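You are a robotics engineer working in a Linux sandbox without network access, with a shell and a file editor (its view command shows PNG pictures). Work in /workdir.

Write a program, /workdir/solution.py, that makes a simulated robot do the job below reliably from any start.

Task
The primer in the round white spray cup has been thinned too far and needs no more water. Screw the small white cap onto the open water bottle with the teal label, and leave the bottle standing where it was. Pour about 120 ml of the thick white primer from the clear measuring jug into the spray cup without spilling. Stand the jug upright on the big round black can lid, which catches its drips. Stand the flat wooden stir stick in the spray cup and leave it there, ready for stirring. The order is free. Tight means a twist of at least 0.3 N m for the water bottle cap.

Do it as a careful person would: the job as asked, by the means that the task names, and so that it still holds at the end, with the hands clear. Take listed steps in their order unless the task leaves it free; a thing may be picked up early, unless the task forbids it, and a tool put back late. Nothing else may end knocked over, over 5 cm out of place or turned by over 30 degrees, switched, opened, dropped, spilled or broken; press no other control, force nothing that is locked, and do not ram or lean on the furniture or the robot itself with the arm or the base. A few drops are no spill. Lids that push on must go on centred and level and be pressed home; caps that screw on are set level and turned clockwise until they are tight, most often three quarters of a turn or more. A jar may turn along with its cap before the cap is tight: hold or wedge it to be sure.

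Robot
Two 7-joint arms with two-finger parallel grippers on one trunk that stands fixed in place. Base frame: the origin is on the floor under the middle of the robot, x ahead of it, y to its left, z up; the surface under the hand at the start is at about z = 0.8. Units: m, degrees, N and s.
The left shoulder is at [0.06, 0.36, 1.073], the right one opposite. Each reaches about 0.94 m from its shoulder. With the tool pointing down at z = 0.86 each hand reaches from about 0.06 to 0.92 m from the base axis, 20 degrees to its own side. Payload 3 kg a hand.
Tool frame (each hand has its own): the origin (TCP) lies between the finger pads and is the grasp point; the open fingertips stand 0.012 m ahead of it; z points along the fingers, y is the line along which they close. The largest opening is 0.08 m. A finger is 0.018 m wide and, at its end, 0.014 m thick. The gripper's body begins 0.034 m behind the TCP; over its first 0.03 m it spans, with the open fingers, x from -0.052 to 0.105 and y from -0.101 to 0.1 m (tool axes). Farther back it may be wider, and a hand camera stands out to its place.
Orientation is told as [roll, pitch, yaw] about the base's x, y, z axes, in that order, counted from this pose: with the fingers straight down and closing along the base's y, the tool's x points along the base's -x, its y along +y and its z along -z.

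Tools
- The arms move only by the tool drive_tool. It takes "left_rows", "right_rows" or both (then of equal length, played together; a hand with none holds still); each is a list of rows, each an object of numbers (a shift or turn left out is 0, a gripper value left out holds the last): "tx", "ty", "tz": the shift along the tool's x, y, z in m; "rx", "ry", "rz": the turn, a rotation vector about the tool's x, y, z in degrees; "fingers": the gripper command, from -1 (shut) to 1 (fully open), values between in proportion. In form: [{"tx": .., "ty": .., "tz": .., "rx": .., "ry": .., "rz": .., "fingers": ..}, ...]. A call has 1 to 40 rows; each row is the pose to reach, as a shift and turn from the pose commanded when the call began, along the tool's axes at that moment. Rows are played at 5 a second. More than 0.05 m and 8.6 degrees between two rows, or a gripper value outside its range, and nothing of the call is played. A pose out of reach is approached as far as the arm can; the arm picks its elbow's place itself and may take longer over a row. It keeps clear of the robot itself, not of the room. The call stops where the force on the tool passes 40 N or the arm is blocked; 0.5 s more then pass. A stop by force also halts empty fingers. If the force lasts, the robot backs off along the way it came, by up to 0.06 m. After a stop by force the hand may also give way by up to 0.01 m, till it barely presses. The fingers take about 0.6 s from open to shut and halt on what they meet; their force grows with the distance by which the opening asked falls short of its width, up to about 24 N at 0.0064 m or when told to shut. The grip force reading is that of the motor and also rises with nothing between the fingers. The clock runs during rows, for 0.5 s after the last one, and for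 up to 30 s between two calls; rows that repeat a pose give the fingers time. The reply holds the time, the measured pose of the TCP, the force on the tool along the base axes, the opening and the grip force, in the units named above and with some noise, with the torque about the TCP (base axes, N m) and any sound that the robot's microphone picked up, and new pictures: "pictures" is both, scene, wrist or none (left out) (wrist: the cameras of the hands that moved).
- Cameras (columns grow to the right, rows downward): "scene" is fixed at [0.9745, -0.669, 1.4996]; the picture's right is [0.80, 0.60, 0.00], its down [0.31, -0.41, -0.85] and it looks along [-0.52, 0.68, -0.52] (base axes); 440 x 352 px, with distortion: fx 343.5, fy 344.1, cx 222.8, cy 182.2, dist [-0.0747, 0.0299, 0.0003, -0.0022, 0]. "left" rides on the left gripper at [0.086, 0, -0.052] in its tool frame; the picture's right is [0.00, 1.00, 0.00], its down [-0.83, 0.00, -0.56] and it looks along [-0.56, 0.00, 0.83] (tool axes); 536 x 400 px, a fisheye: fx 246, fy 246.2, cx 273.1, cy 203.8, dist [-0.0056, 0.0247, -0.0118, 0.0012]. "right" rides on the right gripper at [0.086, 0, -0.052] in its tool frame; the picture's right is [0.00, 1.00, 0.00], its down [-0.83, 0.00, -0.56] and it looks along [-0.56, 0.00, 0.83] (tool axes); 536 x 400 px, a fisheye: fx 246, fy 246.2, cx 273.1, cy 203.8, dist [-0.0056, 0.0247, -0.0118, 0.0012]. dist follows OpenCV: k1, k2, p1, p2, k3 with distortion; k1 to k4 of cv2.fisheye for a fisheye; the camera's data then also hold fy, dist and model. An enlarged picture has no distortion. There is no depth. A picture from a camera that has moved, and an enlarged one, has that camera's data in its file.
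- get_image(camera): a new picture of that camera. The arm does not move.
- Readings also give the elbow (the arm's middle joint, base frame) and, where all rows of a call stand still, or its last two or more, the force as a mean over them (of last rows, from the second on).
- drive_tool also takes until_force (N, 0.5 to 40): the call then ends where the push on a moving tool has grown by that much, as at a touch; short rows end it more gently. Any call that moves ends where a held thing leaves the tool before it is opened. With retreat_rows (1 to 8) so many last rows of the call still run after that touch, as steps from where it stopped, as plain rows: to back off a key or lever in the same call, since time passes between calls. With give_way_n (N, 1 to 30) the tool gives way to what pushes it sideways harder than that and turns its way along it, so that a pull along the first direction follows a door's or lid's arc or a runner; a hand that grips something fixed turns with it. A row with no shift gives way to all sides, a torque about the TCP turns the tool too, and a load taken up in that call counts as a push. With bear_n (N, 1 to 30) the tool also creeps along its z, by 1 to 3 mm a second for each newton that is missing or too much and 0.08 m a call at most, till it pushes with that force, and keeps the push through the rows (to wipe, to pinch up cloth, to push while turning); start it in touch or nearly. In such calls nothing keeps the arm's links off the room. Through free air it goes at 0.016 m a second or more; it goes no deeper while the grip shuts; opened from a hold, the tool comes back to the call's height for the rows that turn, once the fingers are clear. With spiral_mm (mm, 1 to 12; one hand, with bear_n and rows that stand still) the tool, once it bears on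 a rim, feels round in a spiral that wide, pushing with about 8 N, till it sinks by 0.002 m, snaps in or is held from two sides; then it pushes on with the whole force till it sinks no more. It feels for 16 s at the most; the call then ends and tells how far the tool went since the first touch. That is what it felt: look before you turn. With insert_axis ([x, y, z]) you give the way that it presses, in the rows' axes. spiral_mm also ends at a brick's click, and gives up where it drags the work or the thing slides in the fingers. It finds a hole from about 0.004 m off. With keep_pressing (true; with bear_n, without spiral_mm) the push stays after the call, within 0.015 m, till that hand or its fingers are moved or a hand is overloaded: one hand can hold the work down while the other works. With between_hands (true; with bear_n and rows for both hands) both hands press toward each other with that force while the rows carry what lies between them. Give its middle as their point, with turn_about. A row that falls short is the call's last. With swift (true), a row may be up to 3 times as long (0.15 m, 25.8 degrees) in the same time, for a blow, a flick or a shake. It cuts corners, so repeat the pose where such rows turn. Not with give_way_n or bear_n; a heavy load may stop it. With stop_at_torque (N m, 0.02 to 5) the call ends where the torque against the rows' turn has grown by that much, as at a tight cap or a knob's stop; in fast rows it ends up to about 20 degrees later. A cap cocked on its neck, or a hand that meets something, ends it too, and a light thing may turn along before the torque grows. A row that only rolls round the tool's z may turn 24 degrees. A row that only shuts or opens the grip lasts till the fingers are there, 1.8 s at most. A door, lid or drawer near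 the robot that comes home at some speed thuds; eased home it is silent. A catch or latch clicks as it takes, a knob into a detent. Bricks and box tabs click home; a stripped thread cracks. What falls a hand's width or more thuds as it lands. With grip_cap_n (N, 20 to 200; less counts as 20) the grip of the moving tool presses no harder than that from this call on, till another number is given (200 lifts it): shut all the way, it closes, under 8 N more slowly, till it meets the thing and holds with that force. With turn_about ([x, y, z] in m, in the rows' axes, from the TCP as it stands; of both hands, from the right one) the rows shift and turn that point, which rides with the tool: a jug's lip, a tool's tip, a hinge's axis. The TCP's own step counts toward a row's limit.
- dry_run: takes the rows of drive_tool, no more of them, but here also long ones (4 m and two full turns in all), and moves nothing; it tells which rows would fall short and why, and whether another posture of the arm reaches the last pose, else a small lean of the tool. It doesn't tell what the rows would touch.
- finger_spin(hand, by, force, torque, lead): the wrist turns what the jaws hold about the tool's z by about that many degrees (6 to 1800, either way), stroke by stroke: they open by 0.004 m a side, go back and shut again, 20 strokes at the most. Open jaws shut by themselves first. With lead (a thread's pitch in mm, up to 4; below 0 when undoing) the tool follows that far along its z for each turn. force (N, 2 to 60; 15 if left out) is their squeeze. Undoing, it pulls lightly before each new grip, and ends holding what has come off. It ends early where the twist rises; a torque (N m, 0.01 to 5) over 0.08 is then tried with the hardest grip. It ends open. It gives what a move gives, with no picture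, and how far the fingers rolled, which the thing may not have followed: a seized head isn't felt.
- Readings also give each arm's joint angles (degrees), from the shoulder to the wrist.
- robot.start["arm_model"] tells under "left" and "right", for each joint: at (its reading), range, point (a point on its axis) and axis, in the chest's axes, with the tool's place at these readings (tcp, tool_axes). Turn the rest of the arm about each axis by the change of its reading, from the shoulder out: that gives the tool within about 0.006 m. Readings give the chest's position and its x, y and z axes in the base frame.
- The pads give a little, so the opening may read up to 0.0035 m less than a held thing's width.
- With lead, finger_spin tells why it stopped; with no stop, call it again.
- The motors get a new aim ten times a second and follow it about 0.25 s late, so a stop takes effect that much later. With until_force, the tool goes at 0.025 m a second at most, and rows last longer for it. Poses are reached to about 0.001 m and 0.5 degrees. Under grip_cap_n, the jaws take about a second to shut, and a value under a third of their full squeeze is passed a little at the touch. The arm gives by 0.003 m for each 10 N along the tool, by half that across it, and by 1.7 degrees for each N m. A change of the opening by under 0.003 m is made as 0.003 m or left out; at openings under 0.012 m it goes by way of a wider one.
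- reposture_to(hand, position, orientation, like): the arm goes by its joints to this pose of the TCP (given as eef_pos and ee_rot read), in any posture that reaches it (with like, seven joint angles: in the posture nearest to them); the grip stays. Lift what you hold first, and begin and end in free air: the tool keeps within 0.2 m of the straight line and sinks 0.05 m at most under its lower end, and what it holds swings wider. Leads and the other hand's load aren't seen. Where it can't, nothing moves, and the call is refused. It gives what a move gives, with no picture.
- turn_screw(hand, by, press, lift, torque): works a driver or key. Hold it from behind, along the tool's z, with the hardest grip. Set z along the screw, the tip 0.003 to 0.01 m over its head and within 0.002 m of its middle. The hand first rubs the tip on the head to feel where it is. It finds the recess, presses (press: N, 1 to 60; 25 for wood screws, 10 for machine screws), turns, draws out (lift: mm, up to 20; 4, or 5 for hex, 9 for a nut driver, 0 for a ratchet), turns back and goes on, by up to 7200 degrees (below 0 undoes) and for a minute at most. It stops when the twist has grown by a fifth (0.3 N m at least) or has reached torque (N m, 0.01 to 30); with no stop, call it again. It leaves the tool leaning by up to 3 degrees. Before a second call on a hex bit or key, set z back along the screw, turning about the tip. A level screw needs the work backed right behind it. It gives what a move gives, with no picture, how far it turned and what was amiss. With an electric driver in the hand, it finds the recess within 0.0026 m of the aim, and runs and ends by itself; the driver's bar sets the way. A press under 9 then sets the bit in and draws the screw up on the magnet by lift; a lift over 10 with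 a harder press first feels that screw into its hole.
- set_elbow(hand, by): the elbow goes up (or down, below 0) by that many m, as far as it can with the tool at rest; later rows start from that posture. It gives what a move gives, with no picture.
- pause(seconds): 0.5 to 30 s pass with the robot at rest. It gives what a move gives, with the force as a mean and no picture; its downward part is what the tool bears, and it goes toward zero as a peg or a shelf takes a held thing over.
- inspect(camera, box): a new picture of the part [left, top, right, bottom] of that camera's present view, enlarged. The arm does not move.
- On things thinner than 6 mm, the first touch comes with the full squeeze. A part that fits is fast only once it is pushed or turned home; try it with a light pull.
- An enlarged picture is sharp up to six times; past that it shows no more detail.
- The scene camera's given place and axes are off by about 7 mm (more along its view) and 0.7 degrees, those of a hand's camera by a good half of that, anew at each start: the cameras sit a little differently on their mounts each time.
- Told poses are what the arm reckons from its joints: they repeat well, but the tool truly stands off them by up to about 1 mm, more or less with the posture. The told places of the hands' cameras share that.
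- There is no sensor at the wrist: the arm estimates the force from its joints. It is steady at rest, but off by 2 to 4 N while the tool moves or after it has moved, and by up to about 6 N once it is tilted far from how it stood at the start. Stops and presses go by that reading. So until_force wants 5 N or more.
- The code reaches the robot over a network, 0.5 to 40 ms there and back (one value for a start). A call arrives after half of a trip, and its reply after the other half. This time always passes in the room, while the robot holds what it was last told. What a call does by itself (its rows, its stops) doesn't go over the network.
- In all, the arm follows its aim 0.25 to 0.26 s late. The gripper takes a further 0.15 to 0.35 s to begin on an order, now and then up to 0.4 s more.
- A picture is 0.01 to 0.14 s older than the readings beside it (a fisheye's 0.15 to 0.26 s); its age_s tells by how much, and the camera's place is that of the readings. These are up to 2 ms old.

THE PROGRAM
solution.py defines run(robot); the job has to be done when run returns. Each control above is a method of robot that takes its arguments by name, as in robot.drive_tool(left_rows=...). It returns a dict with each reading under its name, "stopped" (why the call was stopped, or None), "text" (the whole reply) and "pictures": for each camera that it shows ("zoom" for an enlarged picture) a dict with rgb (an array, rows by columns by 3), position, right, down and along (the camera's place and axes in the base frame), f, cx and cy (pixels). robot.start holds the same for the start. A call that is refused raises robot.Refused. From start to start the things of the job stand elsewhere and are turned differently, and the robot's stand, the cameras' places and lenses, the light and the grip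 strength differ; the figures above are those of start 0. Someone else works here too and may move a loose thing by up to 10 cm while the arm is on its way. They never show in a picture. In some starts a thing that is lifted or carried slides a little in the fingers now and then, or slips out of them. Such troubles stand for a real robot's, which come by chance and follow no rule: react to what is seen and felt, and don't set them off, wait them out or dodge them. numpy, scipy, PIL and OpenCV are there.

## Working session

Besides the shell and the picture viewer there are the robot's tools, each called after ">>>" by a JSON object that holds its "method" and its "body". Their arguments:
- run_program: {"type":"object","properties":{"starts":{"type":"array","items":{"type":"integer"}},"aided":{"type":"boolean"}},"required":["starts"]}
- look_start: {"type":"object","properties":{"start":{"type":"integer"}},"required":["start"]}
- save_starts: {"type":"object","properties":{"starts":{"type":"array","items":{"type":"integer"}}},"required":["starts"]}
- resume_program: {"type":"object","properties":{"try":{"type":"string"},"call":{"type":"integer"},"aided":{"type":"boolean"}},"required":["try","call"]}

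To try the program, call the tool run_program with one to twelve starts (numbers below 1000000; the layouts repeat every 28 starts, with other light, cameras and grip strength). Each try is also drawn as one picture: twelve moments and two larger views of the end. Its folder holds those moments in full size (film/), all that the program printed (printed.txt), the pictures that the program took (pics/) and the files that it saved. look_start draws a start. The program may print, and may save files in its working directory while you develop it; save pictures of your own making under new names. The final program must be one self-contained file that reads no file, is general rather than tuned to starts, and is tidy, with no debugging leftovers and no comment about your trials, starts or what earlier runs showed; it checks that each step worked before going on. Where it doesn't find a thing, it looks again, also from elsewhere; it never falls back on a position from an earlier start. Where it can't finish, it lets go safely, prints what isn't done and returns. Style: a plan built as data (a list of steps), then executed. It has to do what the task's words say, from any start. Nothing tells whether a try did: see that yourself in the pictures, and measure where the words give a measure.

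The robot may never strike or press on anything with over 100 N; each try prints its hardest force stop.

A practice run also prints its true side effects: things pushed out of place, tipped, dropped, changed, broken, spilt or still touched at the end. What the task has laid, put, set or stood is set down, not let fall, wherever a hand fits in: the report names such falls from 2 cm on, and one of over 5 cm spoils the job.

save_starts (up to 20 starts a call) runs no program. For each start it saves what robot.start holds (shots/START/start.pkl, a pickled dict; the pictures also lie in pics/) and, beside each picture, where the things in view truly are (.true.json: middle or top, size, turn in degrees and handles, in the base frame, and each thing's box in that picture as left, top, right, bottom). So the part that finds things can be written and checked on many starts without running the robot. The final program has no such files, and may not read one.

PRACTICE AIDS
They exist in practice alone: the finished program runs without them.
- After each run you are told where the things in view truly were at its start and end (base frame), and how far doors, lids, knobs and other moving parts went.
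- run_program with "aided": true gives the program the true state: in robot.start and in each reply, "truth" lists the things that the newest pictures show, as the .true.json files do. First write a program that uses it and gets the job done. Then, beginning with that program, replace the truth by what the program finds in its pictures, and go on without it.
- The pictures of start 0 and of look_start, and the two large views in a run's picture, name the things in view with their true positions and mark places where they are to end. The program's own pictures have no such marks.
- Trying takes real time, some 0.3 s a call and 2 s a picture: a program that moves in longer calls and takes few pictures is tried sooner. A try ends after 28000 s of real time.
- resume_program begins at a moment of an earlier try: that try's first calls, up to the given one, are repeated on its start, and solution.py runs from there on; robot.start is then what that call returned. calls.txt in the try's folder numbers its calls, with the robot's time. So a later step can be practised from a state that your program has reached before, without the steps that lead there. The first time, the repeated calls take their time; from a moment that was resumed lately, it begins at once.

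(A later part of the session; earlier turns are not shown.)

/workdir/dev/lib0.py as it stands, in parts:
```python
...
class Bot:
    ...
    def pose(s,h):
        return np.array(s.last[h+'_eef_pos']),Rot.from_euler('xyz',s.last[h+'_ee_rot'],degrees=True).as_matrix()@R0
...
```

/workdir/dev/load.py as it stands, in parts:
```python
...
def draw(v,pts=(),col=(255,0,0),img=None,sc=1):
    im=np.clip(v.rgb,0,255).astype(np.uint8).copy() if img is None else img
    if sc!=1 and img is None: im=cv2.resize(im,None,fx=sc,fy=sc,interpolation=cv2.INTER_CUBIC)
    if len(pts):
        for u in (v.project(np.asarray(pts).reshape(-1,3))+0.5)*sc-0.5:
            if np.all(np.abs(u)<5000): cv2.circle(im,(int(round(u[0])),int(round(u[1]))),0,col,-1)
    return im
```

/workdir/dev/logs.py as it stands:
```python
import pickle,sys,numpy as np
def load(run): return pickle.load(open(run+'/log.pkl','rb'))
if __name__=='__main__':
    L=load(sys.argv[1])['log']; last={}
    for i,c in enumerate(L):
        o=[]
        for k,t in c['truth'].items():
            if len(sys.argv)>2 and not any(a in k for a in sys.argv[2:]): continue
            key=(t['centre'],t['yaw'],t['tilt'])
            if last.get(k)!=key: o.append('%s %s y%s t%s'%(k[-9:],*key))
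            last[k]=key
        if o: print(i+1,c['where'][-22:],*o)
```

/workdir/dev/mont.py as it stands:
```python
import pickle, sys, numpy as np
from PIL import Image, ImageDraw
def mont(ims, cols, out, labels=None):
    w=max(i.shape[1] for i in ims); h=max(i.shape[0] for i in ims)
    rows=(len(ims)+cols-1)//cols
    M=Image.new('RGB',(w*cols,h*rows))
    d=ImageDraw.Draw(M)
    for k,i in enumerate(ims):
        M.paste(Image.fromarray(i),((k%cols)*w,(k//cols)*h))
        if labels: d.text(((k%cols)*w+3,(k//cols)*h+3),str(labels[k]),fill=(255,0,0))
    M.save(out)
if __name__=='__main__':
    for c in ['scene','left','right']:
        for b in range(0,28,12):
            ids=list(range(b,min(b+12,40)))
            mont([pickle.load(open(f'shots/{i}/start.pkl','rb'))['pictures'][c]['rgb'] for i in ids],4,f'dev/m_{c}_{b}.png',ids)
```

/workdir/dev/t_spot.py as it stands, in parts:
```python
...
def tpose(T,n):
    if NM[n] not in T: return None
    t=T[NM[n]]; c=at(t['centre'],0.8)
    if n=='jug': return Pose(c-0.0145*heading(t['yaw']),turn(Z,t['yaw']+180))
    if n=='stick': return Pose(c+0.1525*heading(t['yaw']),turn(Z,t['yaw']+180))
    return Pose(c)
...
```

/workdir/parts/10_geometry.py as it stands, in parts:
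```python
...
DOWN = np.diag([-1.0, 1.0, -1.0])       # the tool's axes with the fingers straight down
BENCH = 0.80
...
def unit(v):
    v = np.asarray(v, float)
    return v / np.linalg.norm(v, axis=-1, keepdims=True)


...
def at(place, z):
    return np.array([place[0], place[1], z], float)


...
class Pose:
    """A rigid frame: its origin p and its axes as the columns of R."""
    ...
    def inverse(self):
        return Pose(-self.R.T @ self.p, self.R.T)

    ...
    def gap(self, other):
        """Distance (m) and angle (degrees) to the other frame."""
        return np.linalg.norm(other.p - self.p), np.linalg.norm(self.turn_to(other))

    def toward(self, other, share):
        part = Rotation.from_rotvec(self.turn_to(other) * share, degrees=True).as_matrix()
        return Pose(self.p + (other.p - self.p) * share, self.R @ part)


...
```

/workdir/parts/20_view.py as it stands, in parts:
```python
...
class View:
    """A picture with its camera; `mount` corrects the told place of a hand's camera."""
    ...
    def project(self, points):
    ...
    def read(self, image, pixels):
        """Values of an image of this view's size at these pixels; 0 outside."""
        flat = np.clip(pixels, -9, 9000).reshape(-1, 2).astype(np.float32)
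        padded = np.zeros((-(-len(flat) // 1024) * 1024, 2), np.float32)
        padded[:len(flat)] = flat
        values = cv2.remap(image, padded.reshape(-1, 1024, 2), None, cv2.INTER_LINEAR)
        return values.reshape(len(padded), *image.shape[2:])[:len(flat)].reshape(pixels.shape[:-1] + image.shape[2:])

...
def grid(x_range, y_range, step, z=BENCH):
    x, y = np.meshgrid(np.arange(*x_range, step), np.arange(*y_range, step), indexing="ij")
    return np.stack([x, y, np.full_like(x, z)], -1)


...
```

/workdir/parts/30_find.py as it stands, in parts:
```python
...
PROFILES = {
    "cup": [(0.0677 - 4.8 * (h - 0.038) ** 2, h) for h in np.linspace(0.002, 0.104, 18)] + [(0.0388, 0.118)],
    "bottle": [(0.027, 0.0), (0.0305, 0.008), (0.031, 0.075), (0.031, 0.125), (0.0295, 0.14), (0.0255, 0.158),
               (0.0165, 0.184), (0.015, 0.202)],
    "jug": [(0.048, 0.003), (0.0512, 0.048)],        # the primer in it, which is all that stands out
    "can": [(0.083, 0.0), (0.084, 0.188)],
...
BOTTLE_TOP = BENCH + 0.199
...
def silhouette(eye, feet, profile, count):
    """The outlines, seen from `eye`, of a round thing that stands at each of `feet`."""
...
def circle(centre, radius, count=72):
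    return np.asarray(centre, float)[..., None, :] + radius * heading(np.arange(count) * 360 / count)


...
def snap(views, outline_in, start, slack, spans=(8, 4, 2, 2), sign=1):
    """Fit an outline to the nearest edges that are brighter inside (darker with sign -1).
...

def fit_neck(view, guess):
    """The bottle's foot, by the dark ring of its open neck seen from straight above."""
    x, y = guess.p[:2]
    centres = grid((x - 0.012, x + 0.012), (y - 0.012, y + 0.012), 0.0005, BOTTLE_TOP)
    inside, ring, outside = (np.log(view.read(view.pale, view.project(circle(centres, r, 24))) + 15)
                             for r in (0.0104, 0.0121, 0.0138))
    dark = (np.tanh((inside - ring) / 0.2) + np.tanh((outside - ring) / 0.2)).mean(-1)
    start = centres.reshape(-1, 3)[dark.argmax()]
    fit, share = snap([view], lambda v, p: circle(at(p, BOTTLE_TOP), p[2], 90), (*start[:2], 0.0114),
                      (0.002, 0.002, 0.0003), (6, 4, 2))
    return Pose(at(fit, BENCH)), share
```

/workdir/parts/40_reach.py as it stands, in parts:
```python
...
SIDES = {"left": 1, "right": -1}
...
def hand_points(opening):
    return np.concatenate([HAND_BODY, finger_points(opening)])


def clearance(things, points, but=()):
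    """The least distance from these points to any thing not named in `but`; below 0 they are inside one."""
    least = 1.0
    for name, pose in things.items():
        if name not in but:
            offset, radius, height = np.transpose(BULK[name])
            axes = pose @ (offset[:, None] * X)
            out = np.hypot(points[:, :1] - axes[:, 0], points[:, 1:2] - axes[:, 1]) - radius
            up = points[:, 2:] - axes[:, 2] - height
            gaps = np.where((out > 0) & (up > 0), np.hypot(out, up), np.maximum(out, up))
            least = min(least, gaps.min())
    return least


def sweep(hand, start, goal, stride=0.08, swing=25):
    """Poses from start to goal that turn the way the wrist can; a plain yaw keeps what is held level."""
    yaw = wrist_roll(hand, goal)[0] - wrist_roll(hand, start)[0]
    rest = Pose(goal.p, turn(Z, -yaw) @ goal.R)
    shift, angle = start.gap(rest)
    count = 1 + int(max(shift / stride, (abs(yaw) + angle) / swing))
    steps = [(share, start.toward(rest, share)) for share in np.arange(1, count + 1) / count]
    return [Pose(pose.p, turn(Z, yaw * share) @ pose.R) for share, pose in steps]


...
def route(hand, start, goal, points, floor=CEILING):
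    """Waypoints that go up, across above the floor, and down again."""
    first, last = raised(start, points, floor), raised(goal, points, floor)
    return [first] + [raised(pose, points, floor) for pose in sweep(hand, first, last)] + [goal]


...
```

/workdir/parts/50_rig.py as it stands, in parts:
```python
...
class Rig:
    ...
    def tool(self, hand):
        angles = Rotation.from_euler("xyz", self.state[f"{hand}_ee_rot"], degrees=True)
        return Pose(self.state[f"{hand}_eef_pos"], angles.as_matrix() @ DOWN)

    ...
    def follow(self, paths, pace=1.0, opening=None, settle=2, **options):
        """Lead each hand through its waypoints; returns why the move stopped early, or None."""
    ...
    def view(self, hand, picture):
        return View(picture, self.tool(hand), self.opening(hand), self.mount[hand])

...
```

```bash
cd /workdir; tail -n 5 runs/011_start0/log.txt | cut -c1-200; echo; sed -n '6,36p' runs/011_start1/log.txt | cut -c1-175; tail -n 16 runs/011_start1/log.txt | cut -c1-175; echo; grep DRY runs/011_start2/log.txt | head -3;  tail -n 4 runs/011_start2/log.txt | cut -c1-200; echo; tail -n 6 runs/011_start14/log.txt | cut -c1-200; grep -h "neck \[\|held" runs/011_start{9,14,21}/log.txt
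```

```text
  = examine_neck bottle +0.2,-1.1 
8 34s(2) screw_cap/examine_cap/hover/travel r [ 0.5356 -0.2557  1.0443] w 0.0801 F [-1.9, -0.7, 0.6] q [-12   2  24 118   3  78  11] ez 1.39  
  = examine_cap cap +0.0,-0.5 
11 36s(4) screw_cap/take_cap/travel r [ 0.4701 -0.2494  0.8433] w 0.046 F [-1.1, -0.5, -0.3] q [-17   8  30 152 -10  22  52] ez 1.38  
12 38s(2) screw_cap/take_cap r [ 0.4717 -0.2491  0.8406] w 0.046 F [-1.7, -0.6, 2.6] q [-16   9  29 151 -11  21  53] ez 1.38 stopped in row 2 (right hand): the arm was blocked; the commanded pose is n

6 31s(13) screw_cap/examine_neck/hover/travel r [ 0.5184 -0.3591  1.0486] w 0.0799 F [0.7, -1.0, -1.2] q [-13  -3  13 123   1  78  -1] ez 1.39  
  = examine_neck bottle -0.7,+1.0 
8 33s(2) screw_cap/examine_cap/hover/travel r [ 0.5353 -0.2541  1.0448] w 0.0799 F [0.6, -1.8, -1.6] q [ -7   2  18 118   3  78  10] ez 1.39  
  = examine_cap cap -0.6,+0.3 
11 36s(3) screw_cap/take_cap/travel r [ 0.4688 -0.2485  0.8424] w 0.0459 F [-0.3, -0.6, -0.4] q [ -5   7  19 152  -6  22 -21] ez 1.38  
12 38s(3) screw_cap/take_cap r [ 0.4698 -0.2497  0.8129] w 0.0459 F [0.3, 1.1, -0.8] q [ -3  13  16 151 -11  17 -17] ez 1.36  
13 40s(3) screw_cap/take_cap r [ 0.4697 -0.25    0.8128] w 0.0292 F [0.4, 1.1, -0.9] q [ -3  13  16 151 -12  17 -16] ez 1.36  
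15 42s(6) screw_cap/examine_neck/hover/travel r [ 0.4991 -0.3129  1.0492] w 0.0292 F [-0.2, -0.2, -0.9] q [ -8  -9  18 130  -8  73 -32] ez 1.40  
  = examine_neck bottle -1.0,+0.7 
17 screw_cap/hold_bottle/first_reachable DRY FAIL left hand would fall short: row 5, 6 (row 5: the arm would meet the other arm; short by 0.193 m and 0.0 degrees; another post
19 49s(14) screw_cap/hold_bottle/travel l [ 0.3975 -0.3251  0.9028] w 0.0799 F [-1.4, -4.1, 2.5] q [-56 -91 111 100  42 -11  50] ez 1.04  
20 52s(8) screw_cap/hold_bottle l [ 0.448  -0.3562  0.9052] w 0.0799 F [-0.7, -4.8, 2.4] q [-67 -92 109  88  40  -8  50] ez 1.03  
21 54s(6) screw_cap/hold_bottle l [ 0.4479 -0.3563  0.9052] w 0.0575 F [-1.4, -5.9, 2.2] q [-67 -92 109  88  39  -8  50] ez 1.03  
   held 0.0575 10.1 bottle [0.454, -0.36, 0.9] y-35.0 t0
22 55s(6) screw_cap l [ 0.448  -0.3562  0.9052] w 0.0558 F [-0.9, -5.7, 2.4] q [-67 -92 109  88  40  -8  50] ez 1.03  
   held 0.0558 18.6 bottle [0.454, -0.36, 0.9] y-35.0 t0
23 57s(6) screw_cap l [ 0.4479 -0.3562  0.9054] w 0.0537 F [-0.4, -5.4, 4.4] q [-67 -92 109  88  40  -8  50] ez 1.03  
   held 0.0537 26.4 bottle [0.454, -0.36, 0.9] y-35.0 t0
24 61s(15) screw_cap/hover/travel r [ 0.4065 -0.3126  1.0492] w 0.0289 F [1.7, 1.1, -1.1] q [   9  -40    4  162  -16   50 -112] ez 1.37  
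   neck [ 0.4544 -0.3586  0.8   ] 0.36666666666666664 bottle [0.454, -0.36, 0.9] y-35.0 t0
26 67s(20) screw_cap/hover/travel r [ 0.5001 -0.4056  1.0483] w 0.0279 F [0.0, -0.5, -1.1] q [-23  -8  12 129  12  74  29] ez 1.40  
   neck [ 0.4548 -0.3574  0.8   ] 0.4 bottle [0.454, -0.36, 0.9] y-35.0 t0
28 70s(8) screw_cap r [ 0.4543 -0.3581  1.0185] w 0.0279 F [-0.2, -0.9, 0.6] q [-21 -25  21 151  11  53  36] ez 1.39  
30 70s(2) screw_cap r [ 0.4548 -0.3581  1.0185] w 0.0279 F [-1.9, -0.4, 6.7] q [-21 -24  22 150  11  53  37] ez 1.39  
31 71s(3) screw_cap r [ 0.4544 -0.3581  1.0185] w 0.0279 F [-0.2, -0.2, 1.3] q [-21 -25  21 151  11  53  37] ez 1.39 stopped in row 3 (right hand): the force on the tool chang
32 72s(2) screw_cap r [ 0.4551 -0.3577  1.0186] w 0.0279 F [-2.1, 0.5, 7.5] q [-21 -24  21 150  11  53  37] ez 1.39  
33 73s(3) screw_cap r [ 0.4553 -0.3578  1.0184] w 0.0279 F [-4.6, -0.3, 12.8] q [-21 -24  21 150  10  53  37] ez 1.39  
34 74s(4) screw_cap r [ 0.4555 -0.3583  1.0183] w 0.0279 F [0.1, -0.2, 1.5] q [-21 -24  21 150  11  53  37] ez 1.39 stopped in row 3 (right hand): the force on the tool change
35 75s(2) screw_cap r [ 0.4559 -0.3576  1.0184] w 0.0279 F [-0.9, -1.5, 5.6] q [-21 -24  21 150  10  53  37] ez 1.39  
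36 75s(2) screw_cap r [ 0.4568 -0.358   1.0187] w 0.0279 F [-1.8, -1.1, 10.6] q [-21 -24  21 150  11  53  37] ez 1.39  
37 76s(3) screw_cap r [ 0.4572 -0.3584  1.0187] w 0.0279 F [0.4, -1.0, 0.2] q [-21 -24  21 150  11  53  36] ez 1.39 stopped in row 2 (right hand): the force on the tool change
59 96s(3) screw_cap r [ 0.4555 -0.357   1.0142] w 0.0279 F [-0.1, -0.2, 5.1] q [-20 -24  21 151  11  52  37] ez 1.39  
60 140s(124) screw_cap r [ 0.4545 -0.358   1.0121] w 0.0435 F [1.7, -0.2, -0.9] q [ -5 -22   5 151   3  51 -31] ez 1.40 the twist at the wrist rose to the torque asked for 
    {'stopped': 'the twist at the wrist rose to the torque asked for', 'clock': 140.4, 'fingers rolled': 274.0, 'strokes': 6} 26.8
   spun bottle [0.456, -0.359, 0.9] y-35.0 t1 cap [0.455, -0.358, 0.997] y-102.0 t1
61 142s(3) screw_cap r [ 0.4542 -0.3578  1.0621] w 0.0435 F [-0.2, -0.4, -2.1] q [ -5 -26   5 147   3  60 -31] ez 1.39  
62 143s(4) screw_cap l [ 0.4493 -0.3556  0.9024] w 0.0575 F [-1.0, -5.5, 2.2] q [-67 -93 110  87  40  -8  51] ez 1.03  
   rel 0.0575 bottle [0.456, -0.36, 0.9] y-35.0 t0
63 144s(3) screw_cap l [ 0.4492 -0.3558  0.9024] w 0.0609 F [-0.7, -5.4, 1.7] q [-67 -93 110  87  40  -8  51] ez 1.03  
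   rel 0.0609 bottle [0.456, -0.36, 0.9] y-35.0 t0
64 145s(2) screw_cap l [ 0.4492 -0.3558  0.9023] w 0.0643 F [-0.4, -4.6, 1.7] q [-67 -93 110  87  40  -8  51] ez 1.03  
   rel 0.0643 bottle [0.456, -0.36, 0.899] y-35.0 t0
65 147s(2) screw_cap l [ 0.4492 -0.3559  0.9023] w 0.0799 F [-0.5, -4.6, 1.7] q [-67 -93 110  87  40  -8  51] ez 1.03  
   rel 0.0799 bottle [0.456, -0.36, 0.899] y-35.0 t0
66 148s(2) screw_cap l [ 0.397  -0.3242  0.9048] w 0.0799 F [-0.6, -5.0, -0.4] q [-57 -89 112 101  41 -12  50] ez 1.04  
   rel bottle [0.456, -0.36, 0.899] y-35.0 t0
67 150s(3) screw_cap/park/travel l [ 0.3965 -0.3243  1.088 ] w 0.0799 F [-1.8, -4.1, 0.5] q [-53 -67 105 106  32  -8  38] ez 1.17 stopped in row 7 (right hand): the force on t

25 screw_cap/hold_bottle/first_reachable DRY FAIL left hand would fall short: row 5, 6, 7 (row 5: the arm would meet the other arm; short by 0.083 m and 26.0 degrees; another posture of the arm reaches the last
26 screw_cap/hold_bottle/first_reachable DRY FAIL left hand would fall short: row 5, 6, 7, 8, 9 (row 5: the arm would meet the other arm; short by 0.109 m and 31.0 degrees; another posture of the arm reaches th
27 screw_cap/hold_bottle/first_reachable DRY FAIL left hand would fall short: row 3, 4, 5 (row 3: the arm would meet the other arm; short by 0.04 m and 4.0 degrees; another posture of the arm reaches the last p
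28 screw_cap/hold_bottle/first_reachable DRY FAIL left hand would fall short: row 5, 6, 7, 8, 9 (row 5: the arm would meet the other arm; short by 0.023 m and 7.0 degrees; another posture of the arm r
29 screw_cap/hold_bottle/first_reachable DRY FAIL left hand would fall short: row 5, 6, 7, 8, 9 (row 5: the arm would meet the other arm; short by 0.119 m and 32.0 degrees; another posture of the arm 
30 screw_cap/hold_bottle/first_reachable DRY FAIL left hand would fall short: row 5, 6, 7, 8, 9 (row 5: the arm would meet the other arm; short by 0.126 m and 32.0 degrees; another posture of the arm 
31 screw_cap/hold_bottle/first_reachable DRY FAIL left hand would fall short: row 4, 5, 6, 7, 8 (row 4: the arm would meet the other arm; short by 0.081 m and 20.0 degrees; another posture of the arm 

  = examine_stick stick +0.4,+0.5 -0.2deg 
75 183s(5) stand_stick/travel r [ 0.3682 -0.1457  0.8439] w 0.0449 F [0.6, 1.6, -0.3] q [ -1   1  35 161  -2  19 -63] ez 1.39  
76 185s(3) stand_stick r [ 0.3676 -0.1479  0.8123] w 0.0449 F [-0.1, 0.3, 2.6] q [  2   9  29 160 -18  13 -52] ez 1.37  
77 187s(3) stand_stick r [ 0.3673 -0.1479  0.8124] w 0.0267 F [-0.1, 1.2, 0.7] q [  2   8  29 160 -18  13 -51] ez 1.37  
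78 195s(15) stand_stick/travel r [ 0.8923 -0.0299  1.1429] w 0.0267 F [2.8, -1.5, -0.2] q [   9   50   28   61 -122   42  -72] ez 1.22  
79 197s(9) stand_stick r [ 0.8924 -0.0305  1.1147] w 0.0269 F [3.0, -0.6, 0.9] q [  10   50   26   62 -124   43  -67] ez 1.22 stopped in row 4 (right hand): the force on the tool changed by as much as
   held 0.0565 5.6 bottle [0.387, -0.363, 0.899] y-91.0 t0
   held 0.0543 13.4 bottle [0.387, -0.363, 0.9] y-90.0 t0
   held 0.0528 23.1 bottle [0.387, -0.363, 0.9] y-90.0 t0
   neck [ 0.3863 -0.3631  0.8   ] 0.43333333333333335 bottle [0.387, -0.363, 0.9] y-90.0 t0
   neck [ 0.3858 -0.3617  0.8   ] 0.3888888888888889 bottle [0.387, -0.363, 0.9] y-90.0 t0
   held 0.0571 8.6 bottle [0.484, -0.353, 0.9] y176.0 t0
   held 0.0552 16.4 bottle [0.484, -0.353, 0.9] y176.0 t0
   held 0.0538 26.4 bottle [0.484, -0.353, 0.9] y176.0 t0
   neck [ 0.4826 -0.352   0.8   ] 0.4444444444444444 bottle [0.484, -0.353, 0.9] y176.0 t0
   neck [ 0.4835 -0.3522  0.8   ] 0.5111111111111111 bottle [0.484, -0.353, 0.9] y176.0 t0
   held 0.0573 9.0 bottle [0.621, -0.372, 0.9] y57.0 t1
   held 0.0559 14.4 bottle [0.621, -0.372, 0.9] y57.0 t0
   held 0.055 20.7 bottle [0.621, -0.372, 0.9] y57.0 t0
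   neck [ 0.6215 -0.3702  0.8   ] 0.4222222222222222 bottle [0.621, -0.372, 0.9] y57.0 t0
   neck [ 0.6215 -0.373   0.8   ] 0.43333333333333335 bottle [0.621, -0.372, 0.9] y57.0 t0
```

```bash
cd /workdir; cat > dev/t_ik.py <<'E'
exec(open('/workdir/dev/load.py').read())
from logs import load
S=pickle.load(open('shots/0/start.pkl','rb'))
class Arm:
    def __init__(s,m):
        s.at=np.radians(m['at']); s.lim=np.radians(m['range']); s.pt=np.array(m['point'])+[0,0,1.073]; s.ax=unit(m['axis'])
        s.tool=Pose(np.array(m['tcp'])+[0,0,1.073],Rotation.from_matrix(np.array(m['tool_axes']).T).as_matrix())
    def fk(s,q):
        Rs=Rotation.from_rotvec(s.ax*(q-s.at)[:,None]).as_matrix(); R=np.eye(3); p=np.zeros(3); P=[];A=[]
        for i in range(7):
            P.append(p+R@s.pt[i]); A.append(R@s.ax[i]); R=R@Rs[i]; p=P[-1]-R@s.pt[i]
        return np.array(P),np.array(A),Pose(p,R)@s.tool
    def jac(s,q):
        P,A,T=s.fk(q); return np.vstack([np.cross(A,T.p-P).T,A.T]),T
    def step(s,q,goal):
        for it in range(3):
            J,T=s.jac(q); e=np.r_[goal.p-T.p,Rotation.from_matrix(goal.R@T.R.T).as_rotvec()]
            q=q+J.T@np.linalg.solve(J@J.T+1e-4*np.eye(6),e)
        return q
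arms={h:Arm(S['arm_model'][h]) for h in SIDES}
def rp(r,h): return Pose(r[h+'_eef_pos'],Rotation.from_euler('xyz',r[h+'_ee_rot'],degrees=True).as_matrix()@DOWN)
if __name__=='__main__':
  for run in ['runs/010_start5','runs/011_start14']:
    L=[c for c in load(run)['log'] if 'left_eef_pos' in c['read']]
    for a,b in zip(L,L[1:]):
        for h in SIDES:
            if h+'_rows' not in b['args']: continue
            A,B=rp(a['read'],h),rp(b['read'],h); qa,qb=(np.radians(x['read'][h+'_joint angles']) for x in(a,b))
            if A.gap(B)[0]<0.025: continue
            W=route(h,A,B,hand_points(0.08)) if b['where'].endswith('travel') else sweep(h,A,B)
            q=qa
            for u,v in zip([A]+W,W):
                n=1+int(max(u.gap(v)[0]/0.03,u.gap(v)[1]/6))
                for k in range(n): q=arms[h].step(q,u.toward(v,(k+1)/n))
            Pq,_,_=arms[h].fk(q); Pb,_,T=arms[h].fk(qb)
            print(b['where'][-20:],h[0],b['args'][h+'_rows'],np.round(np.degrees(qb)).astype(int),np.round(np.degrees(qb-q)).astype(int),'E %.3f W %.3f'%(np.linalg.norm(Pq[3]-Pb[3]),np.linalg.norm(Pq[4]-Pb[4])))
E
python dev/t_ik.py | cut -c1-130 | awk 'NR<=48'
```

```text
survey l 8 [ 17  -1  -2 105   0  76  15] [0 0 0 0 0 0 0] E 0.000 W 0.000
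survey r 8 [  3  -1  11 105   0  76  14] [0 0 0 0 0 0 0] E 0.000 W 0.001
survey l 14 [ 21 -19  -6 127  -2  72 -64] [0 0 0 0 0 0 0] E 0.001 W 0.000
survey r 14 [  9 -19   4 128   1  71 -67] [0 0 0 0 0 0 0] E 0.001 W 0.001
survey l 14 [  30  -11  -16  119   -3   72 -150] [-1  0  1  0  0  0  0] E 0.001 W 0.000
survey r 14 [  18  -10   -5  119   -1   72 -152] [0 0 0 0 0 0 0] E 0.000 W 0.000
survey l 28 [-16 -41 -12 131  -7  90 -24] [ 1  0 -1  0 -1  0  1] E 0.004 W 0.001
survey r 28 [-27 -40  -4 131  -2  90 -30] [0 0 0 0 0 0 0] E 0.000 W 0.001
g/examine_cup/travel r 16 [ -5   8  39 106  -5  68   4] [ 1  0 -1  0  0  0  0] E 0.001 W 0.001
ine_jug/hover/travel r 6 [  0   2  43 111   3  85  12] [ 1  0 -1  0  0  0  0] E 0.000 W 0.001
imer/take_jug/travel r 6 [  0  -7  54 139   4  48  33] [-2  0  2  0  1  0  0] E 0.002 W 0.001
pour_primer/take_jug r 6 [ -1   3  54 141  -8  40  42] [ 1  0 -1  0  0  0  0] E 0.001 W 0.001
pour_primer/take_jug r 3 [ -1  -4  54 140   1  44  36] [ 2  0 -2  0  0  0  0] E 0.001 W 0.001
rimer/tip_jug/travel r 26 [ -1  23  42 109  29  26  -6] [ 4 -1 -4  0  4  1 -3] E 0.010 W 0.004
pour_primer/tip_jug r 6 [-12  28  55 113  44  18 -25] [0 0 0 0 0 0 0] E 0.000 W 0.001
pour_primer/tip_jug r 31 [-32  37  75 117  63  15 -50] [ 0 -1 -1  0  1  1 -1] E 0.003 W 0.001
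pour_primer/tip_jug r 9 [-12  27  54 113  45  18 -25] [0 0 0 0 0 0 0] E 0.001 W 0.001
mer/stand_jug/travel r 28 [ 34  33  36  97 -25  61  53] [-6  2  7  0 -5  1  3] E 0.017 W 0.004
our_primer/stand_jug r 4 [ 34  30  37  94 -23  66  52] [0 0 0 0 0 0 0] E 0.001 W 0.001
ine_jug/hover/travel r 10 [25 32 35 74 -3 88 58] [ 1  0 -1  0  0  0  0] E 0.002 W 0.001
r_primer/park/travel r 20 [-10 -42 -15 130 -10  91 -21] [0 0 0 0 0 0 0] E 0.001 W 0.000
ne_neck/hover/travel r 12 [  4 -20  13 141   9  77  12] [0 0 0 0 0 0 0] E 0.000 W 0.000
ine_cap/hover/travel r 6 [ -3 -17   4 139   1  76   0] [0 0 0 0 0 0 0] E 0.000 W 0.000
_cap/take_cap/travel r 11 [-10  -8  14 172   7  16  28] [-1  0  1  0  0  0  0] E 0.001 W 0.001
screw_cap/take_cap r 7 [-12   1  14 171   0   8  32] [0 0 0 0 0 0 0] E 0.000 W 0.000
ne_neck/hover/travel r 12 [ -4 -26  13 146  17  75  30] [ 3  0 -3  0 -1  0  1] E 0.008 W 0.002
p/hold_bottle/travel l 26 [  81   34  -38  123  112   83 -145] [-2 -1  3  0 -1 -1  0] E 0.009 W 0.001
crew_cap/hold_bottle l 10 [  83   35  -34  118  116   78 -143] [-1  0  1  0  0 -1  0] E 0.003 W 0.000
screw_cap r 10 [  2 -45  23 164  18  60  39] [0 0 0 0 0 0 0] E 0.000 W 0.000
screw_cap r 3 [  2 -48  21 160  17  67  39] [0 0 0 0 0 0 0] E 0.001 W 0.000
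screw_cap l 5 [  79   33  -36  123  111   82 -145] [-1  0  1  0  0 -1  0] E 0.003 W 0.001
crew_cap/park/travel l 26 [-14 -42 -12 131  -8  91 -23] [1 0 0 0 0 0 0] E 0.002 W 0.001
crew_cap/park/travel r 10 [ -6 -43 -18 130 -12  91 -19] [0 0 0 0 0 0 0] E 0.001 W 0.001
g/examine_cup/travel r 16 [ 18   7  15 106  -2  67   1] [-1  0  1  0  0  0  0] E 0.000 W 0.001
e_stick/hover/travel r 10 [ 26 -19  20 138  13  88  10] [0 0 0 0 0 0 0] E 0.000 W 0.000
stand_stick/travel r 17 [ -7 -68  91 173  88  68 -90] [-51 -53  80  -7  77  53 -44] E 0.357 W 0.066
stand_stick r 7 [-12 -66  99 171  96  65 -93] [0 0 0 0 0 0 0] E 0.000 W 0.000
stand_stick/travel r 33 [ -68  -68   89  126    9   -5 -119] [ 0  1 -1  0 -7  0  6] E 0.005 W 0.010
stand_stick r 13 [ -71  -81   99  128   13  -10 -106] [ 0  0  0  0 -2  0  2] E 0.001 W 0.004
stand_stick r 8 [ -58  -83   99  137   13   -6 -103] [ 0  0  0  0 -1  0  1] E 0.000 W 0.002
survey l 8 [ 16  -1  -1 105   0  76  15] [0 0 0 0 0 0 0] E 0.000 W 0.000
survey r 8 [  6  -1   8 105   0  76  14] [0 0 0 0 0 0 0] E 0.000 W 0.000
survey l 14 [ 20 -19  -6 128  -2  71 -64] [0 0 0 0 0 0 0] E 0.001 W 0.001
survey r 14 [ 12 -19   2 128   1  71 -67] [0 0 0 0 0 0 0] E 0.000 W 0.000
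survey l 14 [  29  -11  -15  119   -3   72 -150] [-1  0  1  0  0  0  0] E 0.001 W 0.000
survey r 14 [  20  -10   -7  119   -2   72 -151] [0 0 0 0 0 0 0] E 0.000 W 0.000
survey l 28 [-16 -41 -11 130  -7  90 -25] [ 1  0 -1  0 -1  0  1] E 0.004 W 0.001
survey r 28 [-25 -40  -6 131  -3  89 -29] [0 0 0 0 0 0 0] E 0.001 W 0.001
```

```bash
cd /workdir; cat >> dev/load.py <<'E'
def runviews(run,where=''):
    D=pickle.load(open(run+'/log.pkl','rb')); out=[]
    for d in D['views']:
        if where in d['where']+'$':
            pic=dict(d['pic']); pic['rgb']=cv2.imdecode(pic['rgb'],1)
            v=View(pic,Pose(*d['tool']),d['width'],D['mount'][d['hand']]); v.truth=d['truth']; v.where=d['where']; v.n=d['n']; v.hand=d['hand']; out.append(v)
    return out
def u8(v,sc=1): return cv2.resize(np.clip(v.rgb,0,255).astype(np.uint8),None,fx=sc,fy=sc,interpolation=cv2.INTER_AREA)
E
cat > dev/t_a.py <<'E'
exec(open('/workdir/dev/t_spot.py').read().split("if __name__")[0])
ims=[]
for i in (1,21):
    vs=[v for v in runviews(f'runs/011_start{i}') if v.where=='' or 'neck' in v.where]
    print([(v.n,v.where) for v in vs])
    for v in vs[1:6]:
        im=draw(v)
        if v.tool.R[2,2]>-0.99:
            b,q=fit_neck(v,tpose(v.truth,'bottle')); im=draw(v,circle(at(b.p,BOTTLE_TOP),0.0114,40))
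        ims.append(cv2.resize(im,None,fx=0.55,fy=0.55,interpolation=cv2.INTER_AREA))
mont(ims,5,'dev/v.png')
E
python dev/t_a.py
```

```text
[(7, 'screw_cap/examine_neck'), (16, 'screw_cap/examine_neck')]
[(7, 'screw_cap/examine_neck'), (16, 'screw_cap/examine_neck')]
```

View /workdir/dev/v.png

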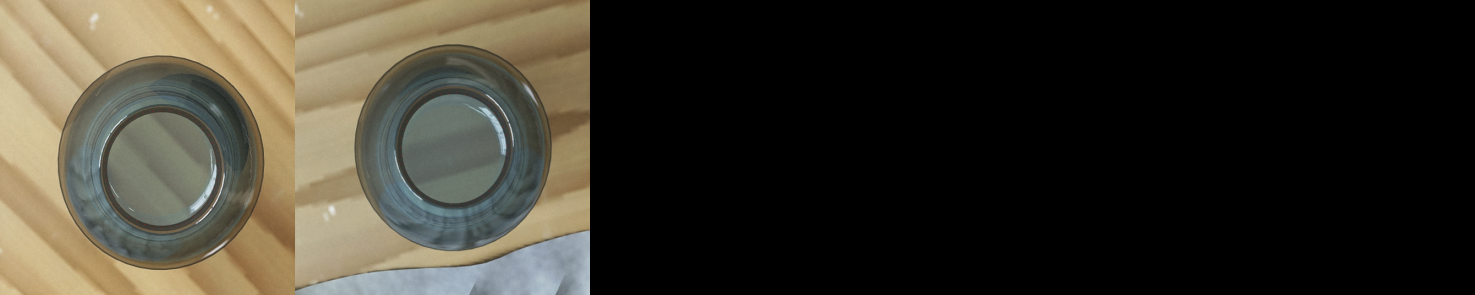

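```bash
cd /workdir; cat > dev/t_a.py <<'E'
exec(open('/workdir/dev/t_spot.py').read().split("if __name__")[0])
ims=[]
for i in (1,21):
    vs=[v for v in runviews(f'runs/011_start{i}','screw_cap$')]
    for v in vs[:4]:
        im=draw(v)
        if v.tool.R[2,2]>-0.99:
            b,q=fit_neck(v,tpose(v.truth,'bottle')); im=draw(v,circle(at(b.p,BOTTLE_TOP),0.0114,200))
            f,q=snap([v], lambda v, p: circle(at(p, BOTTLE_TOP), p[2], 90), (*b.p[:2], 0.011),(0.002, 0.002, 0.002), (16,10,6, 4, 2)); print(b.p,f,q)
        ims.append(cv2.resize(im,None,fx=0.65,fy=0.65,interpolation=cv2.INTER_AREA))
mont(ims,4,'dev/v.png')
E
python dev/t_a.py
```

```text
[ 0.4544 -0.3587  0.8   ] [ 0.4543 -0.3587  0.0111] 0.3111111111111111
[ 0.4546 -0.3577  0.8   ] [ 0.4546 -0.3577  0.0111] 0.3333333333333333
[ 0.6215 -0.3702  0.8   ] [ 0.6215 -0.3701  0.0113] 0.4222222222222222
[ 0.6215 -0.373   0.8   ] [ 0.6215 -0.373   0.0113] 0.4444444444444444
```

View /workdir/dev/v.png

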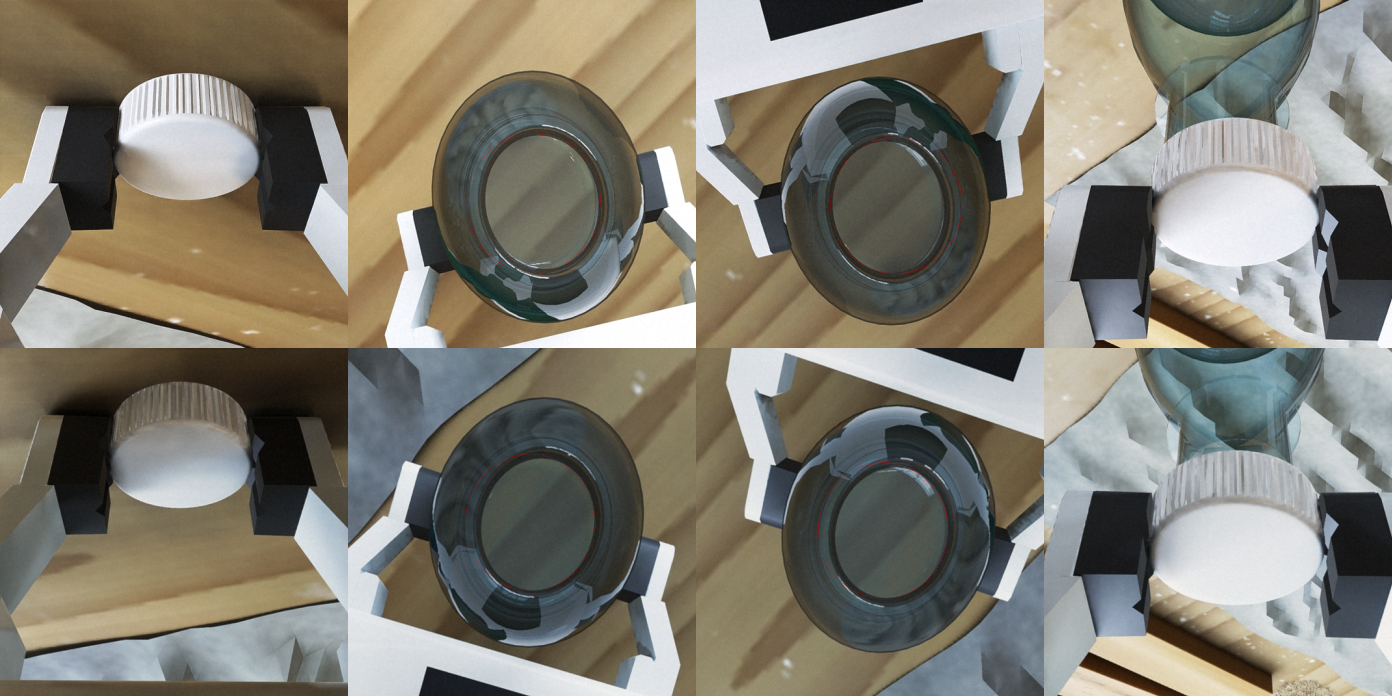

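```bash
cd /workdir; python - <<'E'
s=open('parts/30_find.py').read()
s=s[:s.index('def fit_neck')]+'''def fit_neck(view, guess, squeeze=X):
    """The bottle's foot, by the dark ring of its open neck seen from above; a grip along `squeeze` makes it oval."""
    def ring(centre, radius, oval, count):
        spokes = circle((0, 0, 0), radius, count)
        return np.asarray(centre)[..., None, :] + spokes * (1 + oval / 2) - 1.5 * oval * np.outer(spokes @ squeeze, squeeze)

    x, y = guess.p[:2]
    centres = grid((x - 0.012, x + 0.012), (y - 0.012, y + 0.012), 0.0005, BOTTLE_TOP).reshape(-1, 3)
    tries = []
    for oval in (0, 0.04, 0.08, 0.12):
        inside, line, outside = (np.log(view.read(view.pale, view.project(ring(centres, r, oval, 24))) + 15)
                                 for r in (0.0104, 0.0121, 0.0138))
        dark = (np.tanh((inside - line) / 0.2) + np.tanh((outside - line) / 0.2)).mean(-1)
        tries.append((dark.max(), (*centres[dark.argmax(), :2], 0.0114, oval)))
    fit, share = snap([view], lambda v, p: ring(at(p, BOTTLE_TOP), p[2], p[3], 90), max(tries)[1],
                      (0.002, 0.002, 0.0004, 0.04), (8, 6, 4, 2))
    return Pose(at(fit, BENCH)), share


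def fit_held_cap(views):
    """The middle of the held cap's open end in the tool's frame, as seen by that hand's camera."""
    def outline(view, p):
        cap = view.tool @ Pose(p, DOWN)
        return cap @ silhouette(cap.inverse() @ view.pose.p, (0, 0, 0), PROFILES["cap"], 120)

    tries = [snap(views, outline, (0, 0, depth), (0.003, 0.001, 0.003), (20, 10, 5, 3)) for depth in (0.010, 0.013, 0.016, 0.019)]
    return max(tries, key=lambda t: t[1])
'''
open('parts/30_find.py','w').write(s)

s=open('parts/40_reach.py').read()
s=s.replace('''def sweep(hand''','''HAND_BALLS = np.array([(0, y, -0.068, 0.042) for y in (-0.07, -0.025, 0.025, 0.07)]
                      + [(0.09, 0, -0.066, 0.028), (-0.04, 0, -0.06, 0.026), (0, 0, -0.13, 0.05),
                         (0, -0.06, -0.127, 0.04), (0, 0.065, -0.127, 0.04)])


class Arm:
    """An arm's joints, which follow the tool with the least motion, as the robot's do."""

    def __init__(self, model, chest):
        self.zero = np.radians(model["at"])
        self.low, self.high = np.radians(model["range"]).T
        self.points, self.axes = chest @ model["point"], unit(model["axis"]) @ chest.R.T
        self.tool = chest @ Pose(model["tcp"], Rotation.from_matrix(np.transpose(model["tool_axes"])).as_matrix())

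    def frames(self, joints):
        """A point on each joint's axis, those axes, and the tool."""
        turns = Rotation.from_rotvec(self.axes * (joints - self.zero)[:, None]).as_matrix()
        p, R, points, axes = np.zeros(3), np.eye(3), np.empty((7, 3)), np.empty((7, 3))
        for k in range(7):
            points[k], axes[k], R = p + R @ self.points[k], R @ self.axes[k], R @ turns[k]
            p = points[k] - R @ self.points[k]
        return points, axes, Pose(p, R) @ self.tool

    def track(self, joints, goal):
        """The joints after a short step of the tool to `goal`, or None where they cannot follow."""
        for _ in range(8):
            points, axes, tool = self.frames(joints)
            miss = np.concatenate([goal.p - tool.p, 0.5 * np.cross(tool.R.T, goal.R.T).sum(0)])
            if np.abs(miss).max() < 0.0015:
                return joints
            slope = np.hstack([np.cross(axes, tool.p - points), axes]).T
            for _ in range(2):
                step = slope.T @ np.linalg.solve(slope @ slope.T + 1e-4 * np.eye(6), miss)
                stuck = ((joints >= self.high) & (step > 0)) | ((joints <= self.low) & (step < 0))
                if not stuck.any():
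                    break
                slope[:, stuck] = 0
            joints = np.clip(joints + step * min(1.0, 0.3 / np.abs(step).max()), self.low, self.high)
        return None

    def balls(self, joints):
        """The arm's links and then its hand as balls (x, y, z, radius)."""
        points, axes, tool = self.frames(joints)
        elbow, wrist, side = points[3], points[4], axes[5]
        fore = axes[4] * np.sign(axes[4] @ (elbow - wrist))
        links = [(*(points[1] + (points[2] - points[1]) * share), 0.07) for share in (0.3, 0.6, 0.9)]
        links += [(*(elbow + aside * axes[3]), 0.062) for aside in (-0.05, 0.05)]
        links += [(*(wrist + back * fore + aside * side), radius) for back, aside, radius in
                  ((0.33, 0, 0.06), (0.24, 0, 0.06), (0.17, 0.045, 0.055), (0.085, 0.08, 0.04), (0, 0.075, 0.056), (0, 0, 0.055))]
        links += [(*(tool @ (depth * Z)), 0.05) for depth in (-0.19, -0.24)]
        return np.vstack([links, np.column_stack([tool @ HAND_BALLS[:, :3], HAND_BALLS[:, 3]])])


def sweep(hand''').replace('stride=0.08, swing=25','stride=0.16, swing=25')
s=s.replace('''def clearance(things, points, but=()):
    """The least distance from these points to any thing not named in `but`; below 0 they are inside one."""''','''def clearance(things, points, but=()):
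    """The least gap between points (or balls, with a radius each) and the things not named in `but`."""''')
s=s.replace("up = points[:, 2:] - axes","up = points[:, 2:3] - axes").replace("least = min(least, gaps.min())","least = min(least, (gaps - points[:, 3:].sum(1, keepdims=True)).min())")
open('parts/40_reach.py','w').write(s)
E
cat > dev/t_a.py <<'E'
exec(open('/workdir/dev/t_spot.py').read().split("if __name__")[0])
from logs import load
for i in (1,9,14,21):
    vs=[v for v in runviews(f'runs/011_start{i}','screw_cap$')]; L=load(f'runs/011_start{i}')['log']
    r=L[vs[1].n-1]['read']; sq=(Rotation.from_euler('xyz',r['left_ee_rot'],degrees=True).as_matrix()@DOWN)[:,1]; sq=unit(at(sq,0))
    o=[fit_neck(v,tpose(v.truth,'bottle'),sq) for v in vs[1:3]]
    print(i,*['%s q%.2f'%(b.p[:2],q) for b,q in o],(o[0][0].p+o[1][0].p)[:2]/2,vs[3].tool.p[:2],'| cap',*['%s q%.2f'%(np.round(f*1000,1),q) for f,q in (fit_held_cap([v]) for v in (vs[0],vs[3]))])
ims=[]
for i in (0,3,8):
    S=pickle.load(open(f'shots/{i}/start.pkl','rb')); v=View(S['pictures']['scene']); im=draw(v)
    for h in SIDES:
        a=Arm(S['arm_model'][h],Pose(S['chest position'],np.transpose(S['chest axes'])))
        for b in a.balls(np.radians(S[h+'_joint angles'])):
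            d=np.linalg.norm(b[:3]-v.pose.p); u=v.project(b[:3]); z=(b[:3]-v.pose.p)@v.pose.R[:,2]
            if z>0.2: cv2.circle(im,(int(u[0]),int(u[1])),int(b[3]*v.focal[0]/z),(255,0,0) if h=='left' else (0,160,0),1)
    ims.append(im)
mont(ims,3,'dev/v.png')
E
python dev/t_a.py
```

```text
Traceback (most recent call last):
  File "/workdir/dev/t_a.py", line 5, in <module>
    r=L[vs[1].n-1]['read']; sq=(Rotation.from_euler('xyz',r['left_ee_rot'],degrees=True).as_matrix()@DOWN)[:,1]; sq=unit(at(sq,0))
                                                          ~^^^^^^^^^^^^^^^
KeyError: 'left_ee_rot'
```

View /workdir/dev/v.png

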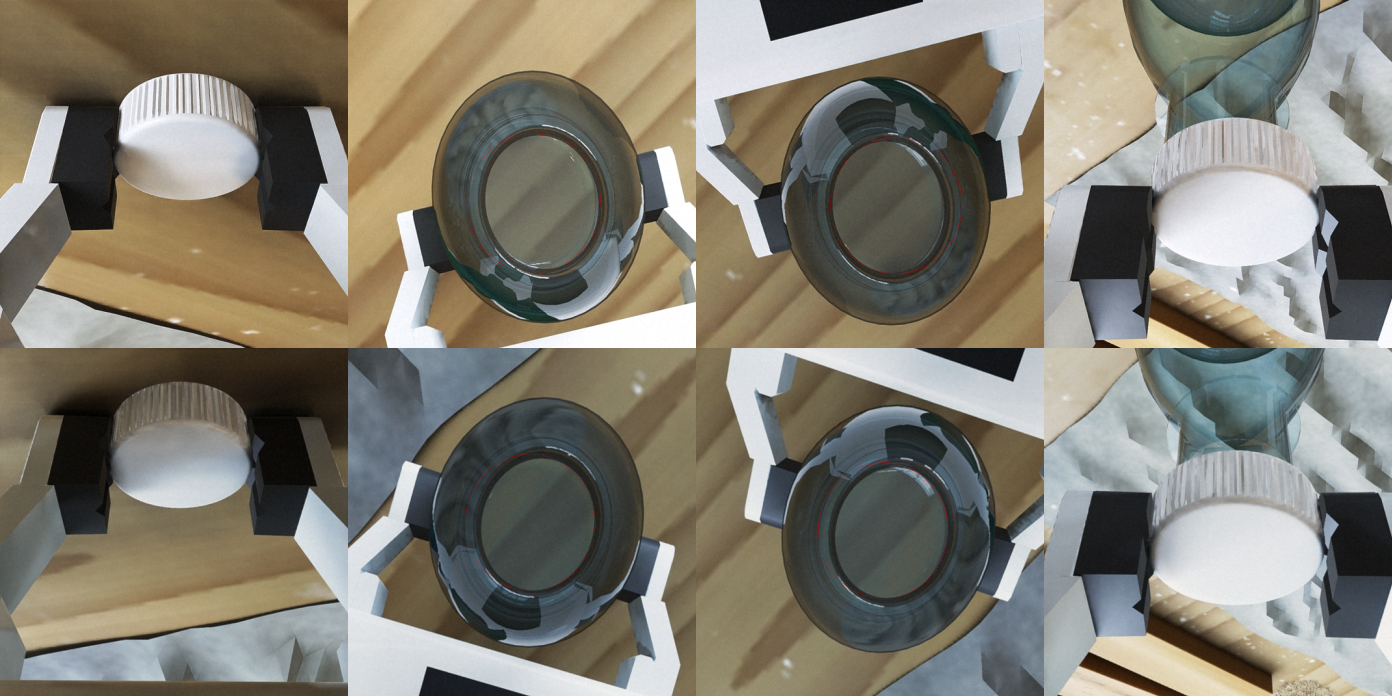

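```bash
cd /workdir; sed -i 's/L\[vs\[1\].n-1\]/L[vs[1].n-2]/' dev/t_a.py; python dev/t_a.py
```

```text
1 [ 0.4528 -0.3593] q0.52 [ 0.4546 -0.3576] q0.59 [ 0.4537 -0.3585] [ 0.4543 -0.3581] | cap [-1.1  0.7 12.8] q1.00 [-2.6  1.2 20.4] q0.76
9 [ 0.3877 -0.3629] q0.61 [ 0.3874 -0.3614] q0.54 [ 0.3875 -0.3621] [ 0.3857 -0.3622] | cap [-0.6  1.2 13.2] q1.00 [-0.7  1.1 13.2] q0.95
14 [ 0.4832 -0.3523] q0.51 [ 0.4835 -0.3522] q0.52 [ 0.4834 -0.3523] [ 0.4825 -0.3525] | cap [-1.9  0.1 14.4] q1.00 [ 0.6  0.6 12.3] q0.44
21 [ 0.6201 -0.3702] q0.60 [ 0.6224 -0.3715] q0.58 [ 0.6212 -0.3709] [ 0.6215 -0.3715] | cap [-1.1  0.9 12.8] q1.00 [-1.5  0.8 12.8] q0.85
```

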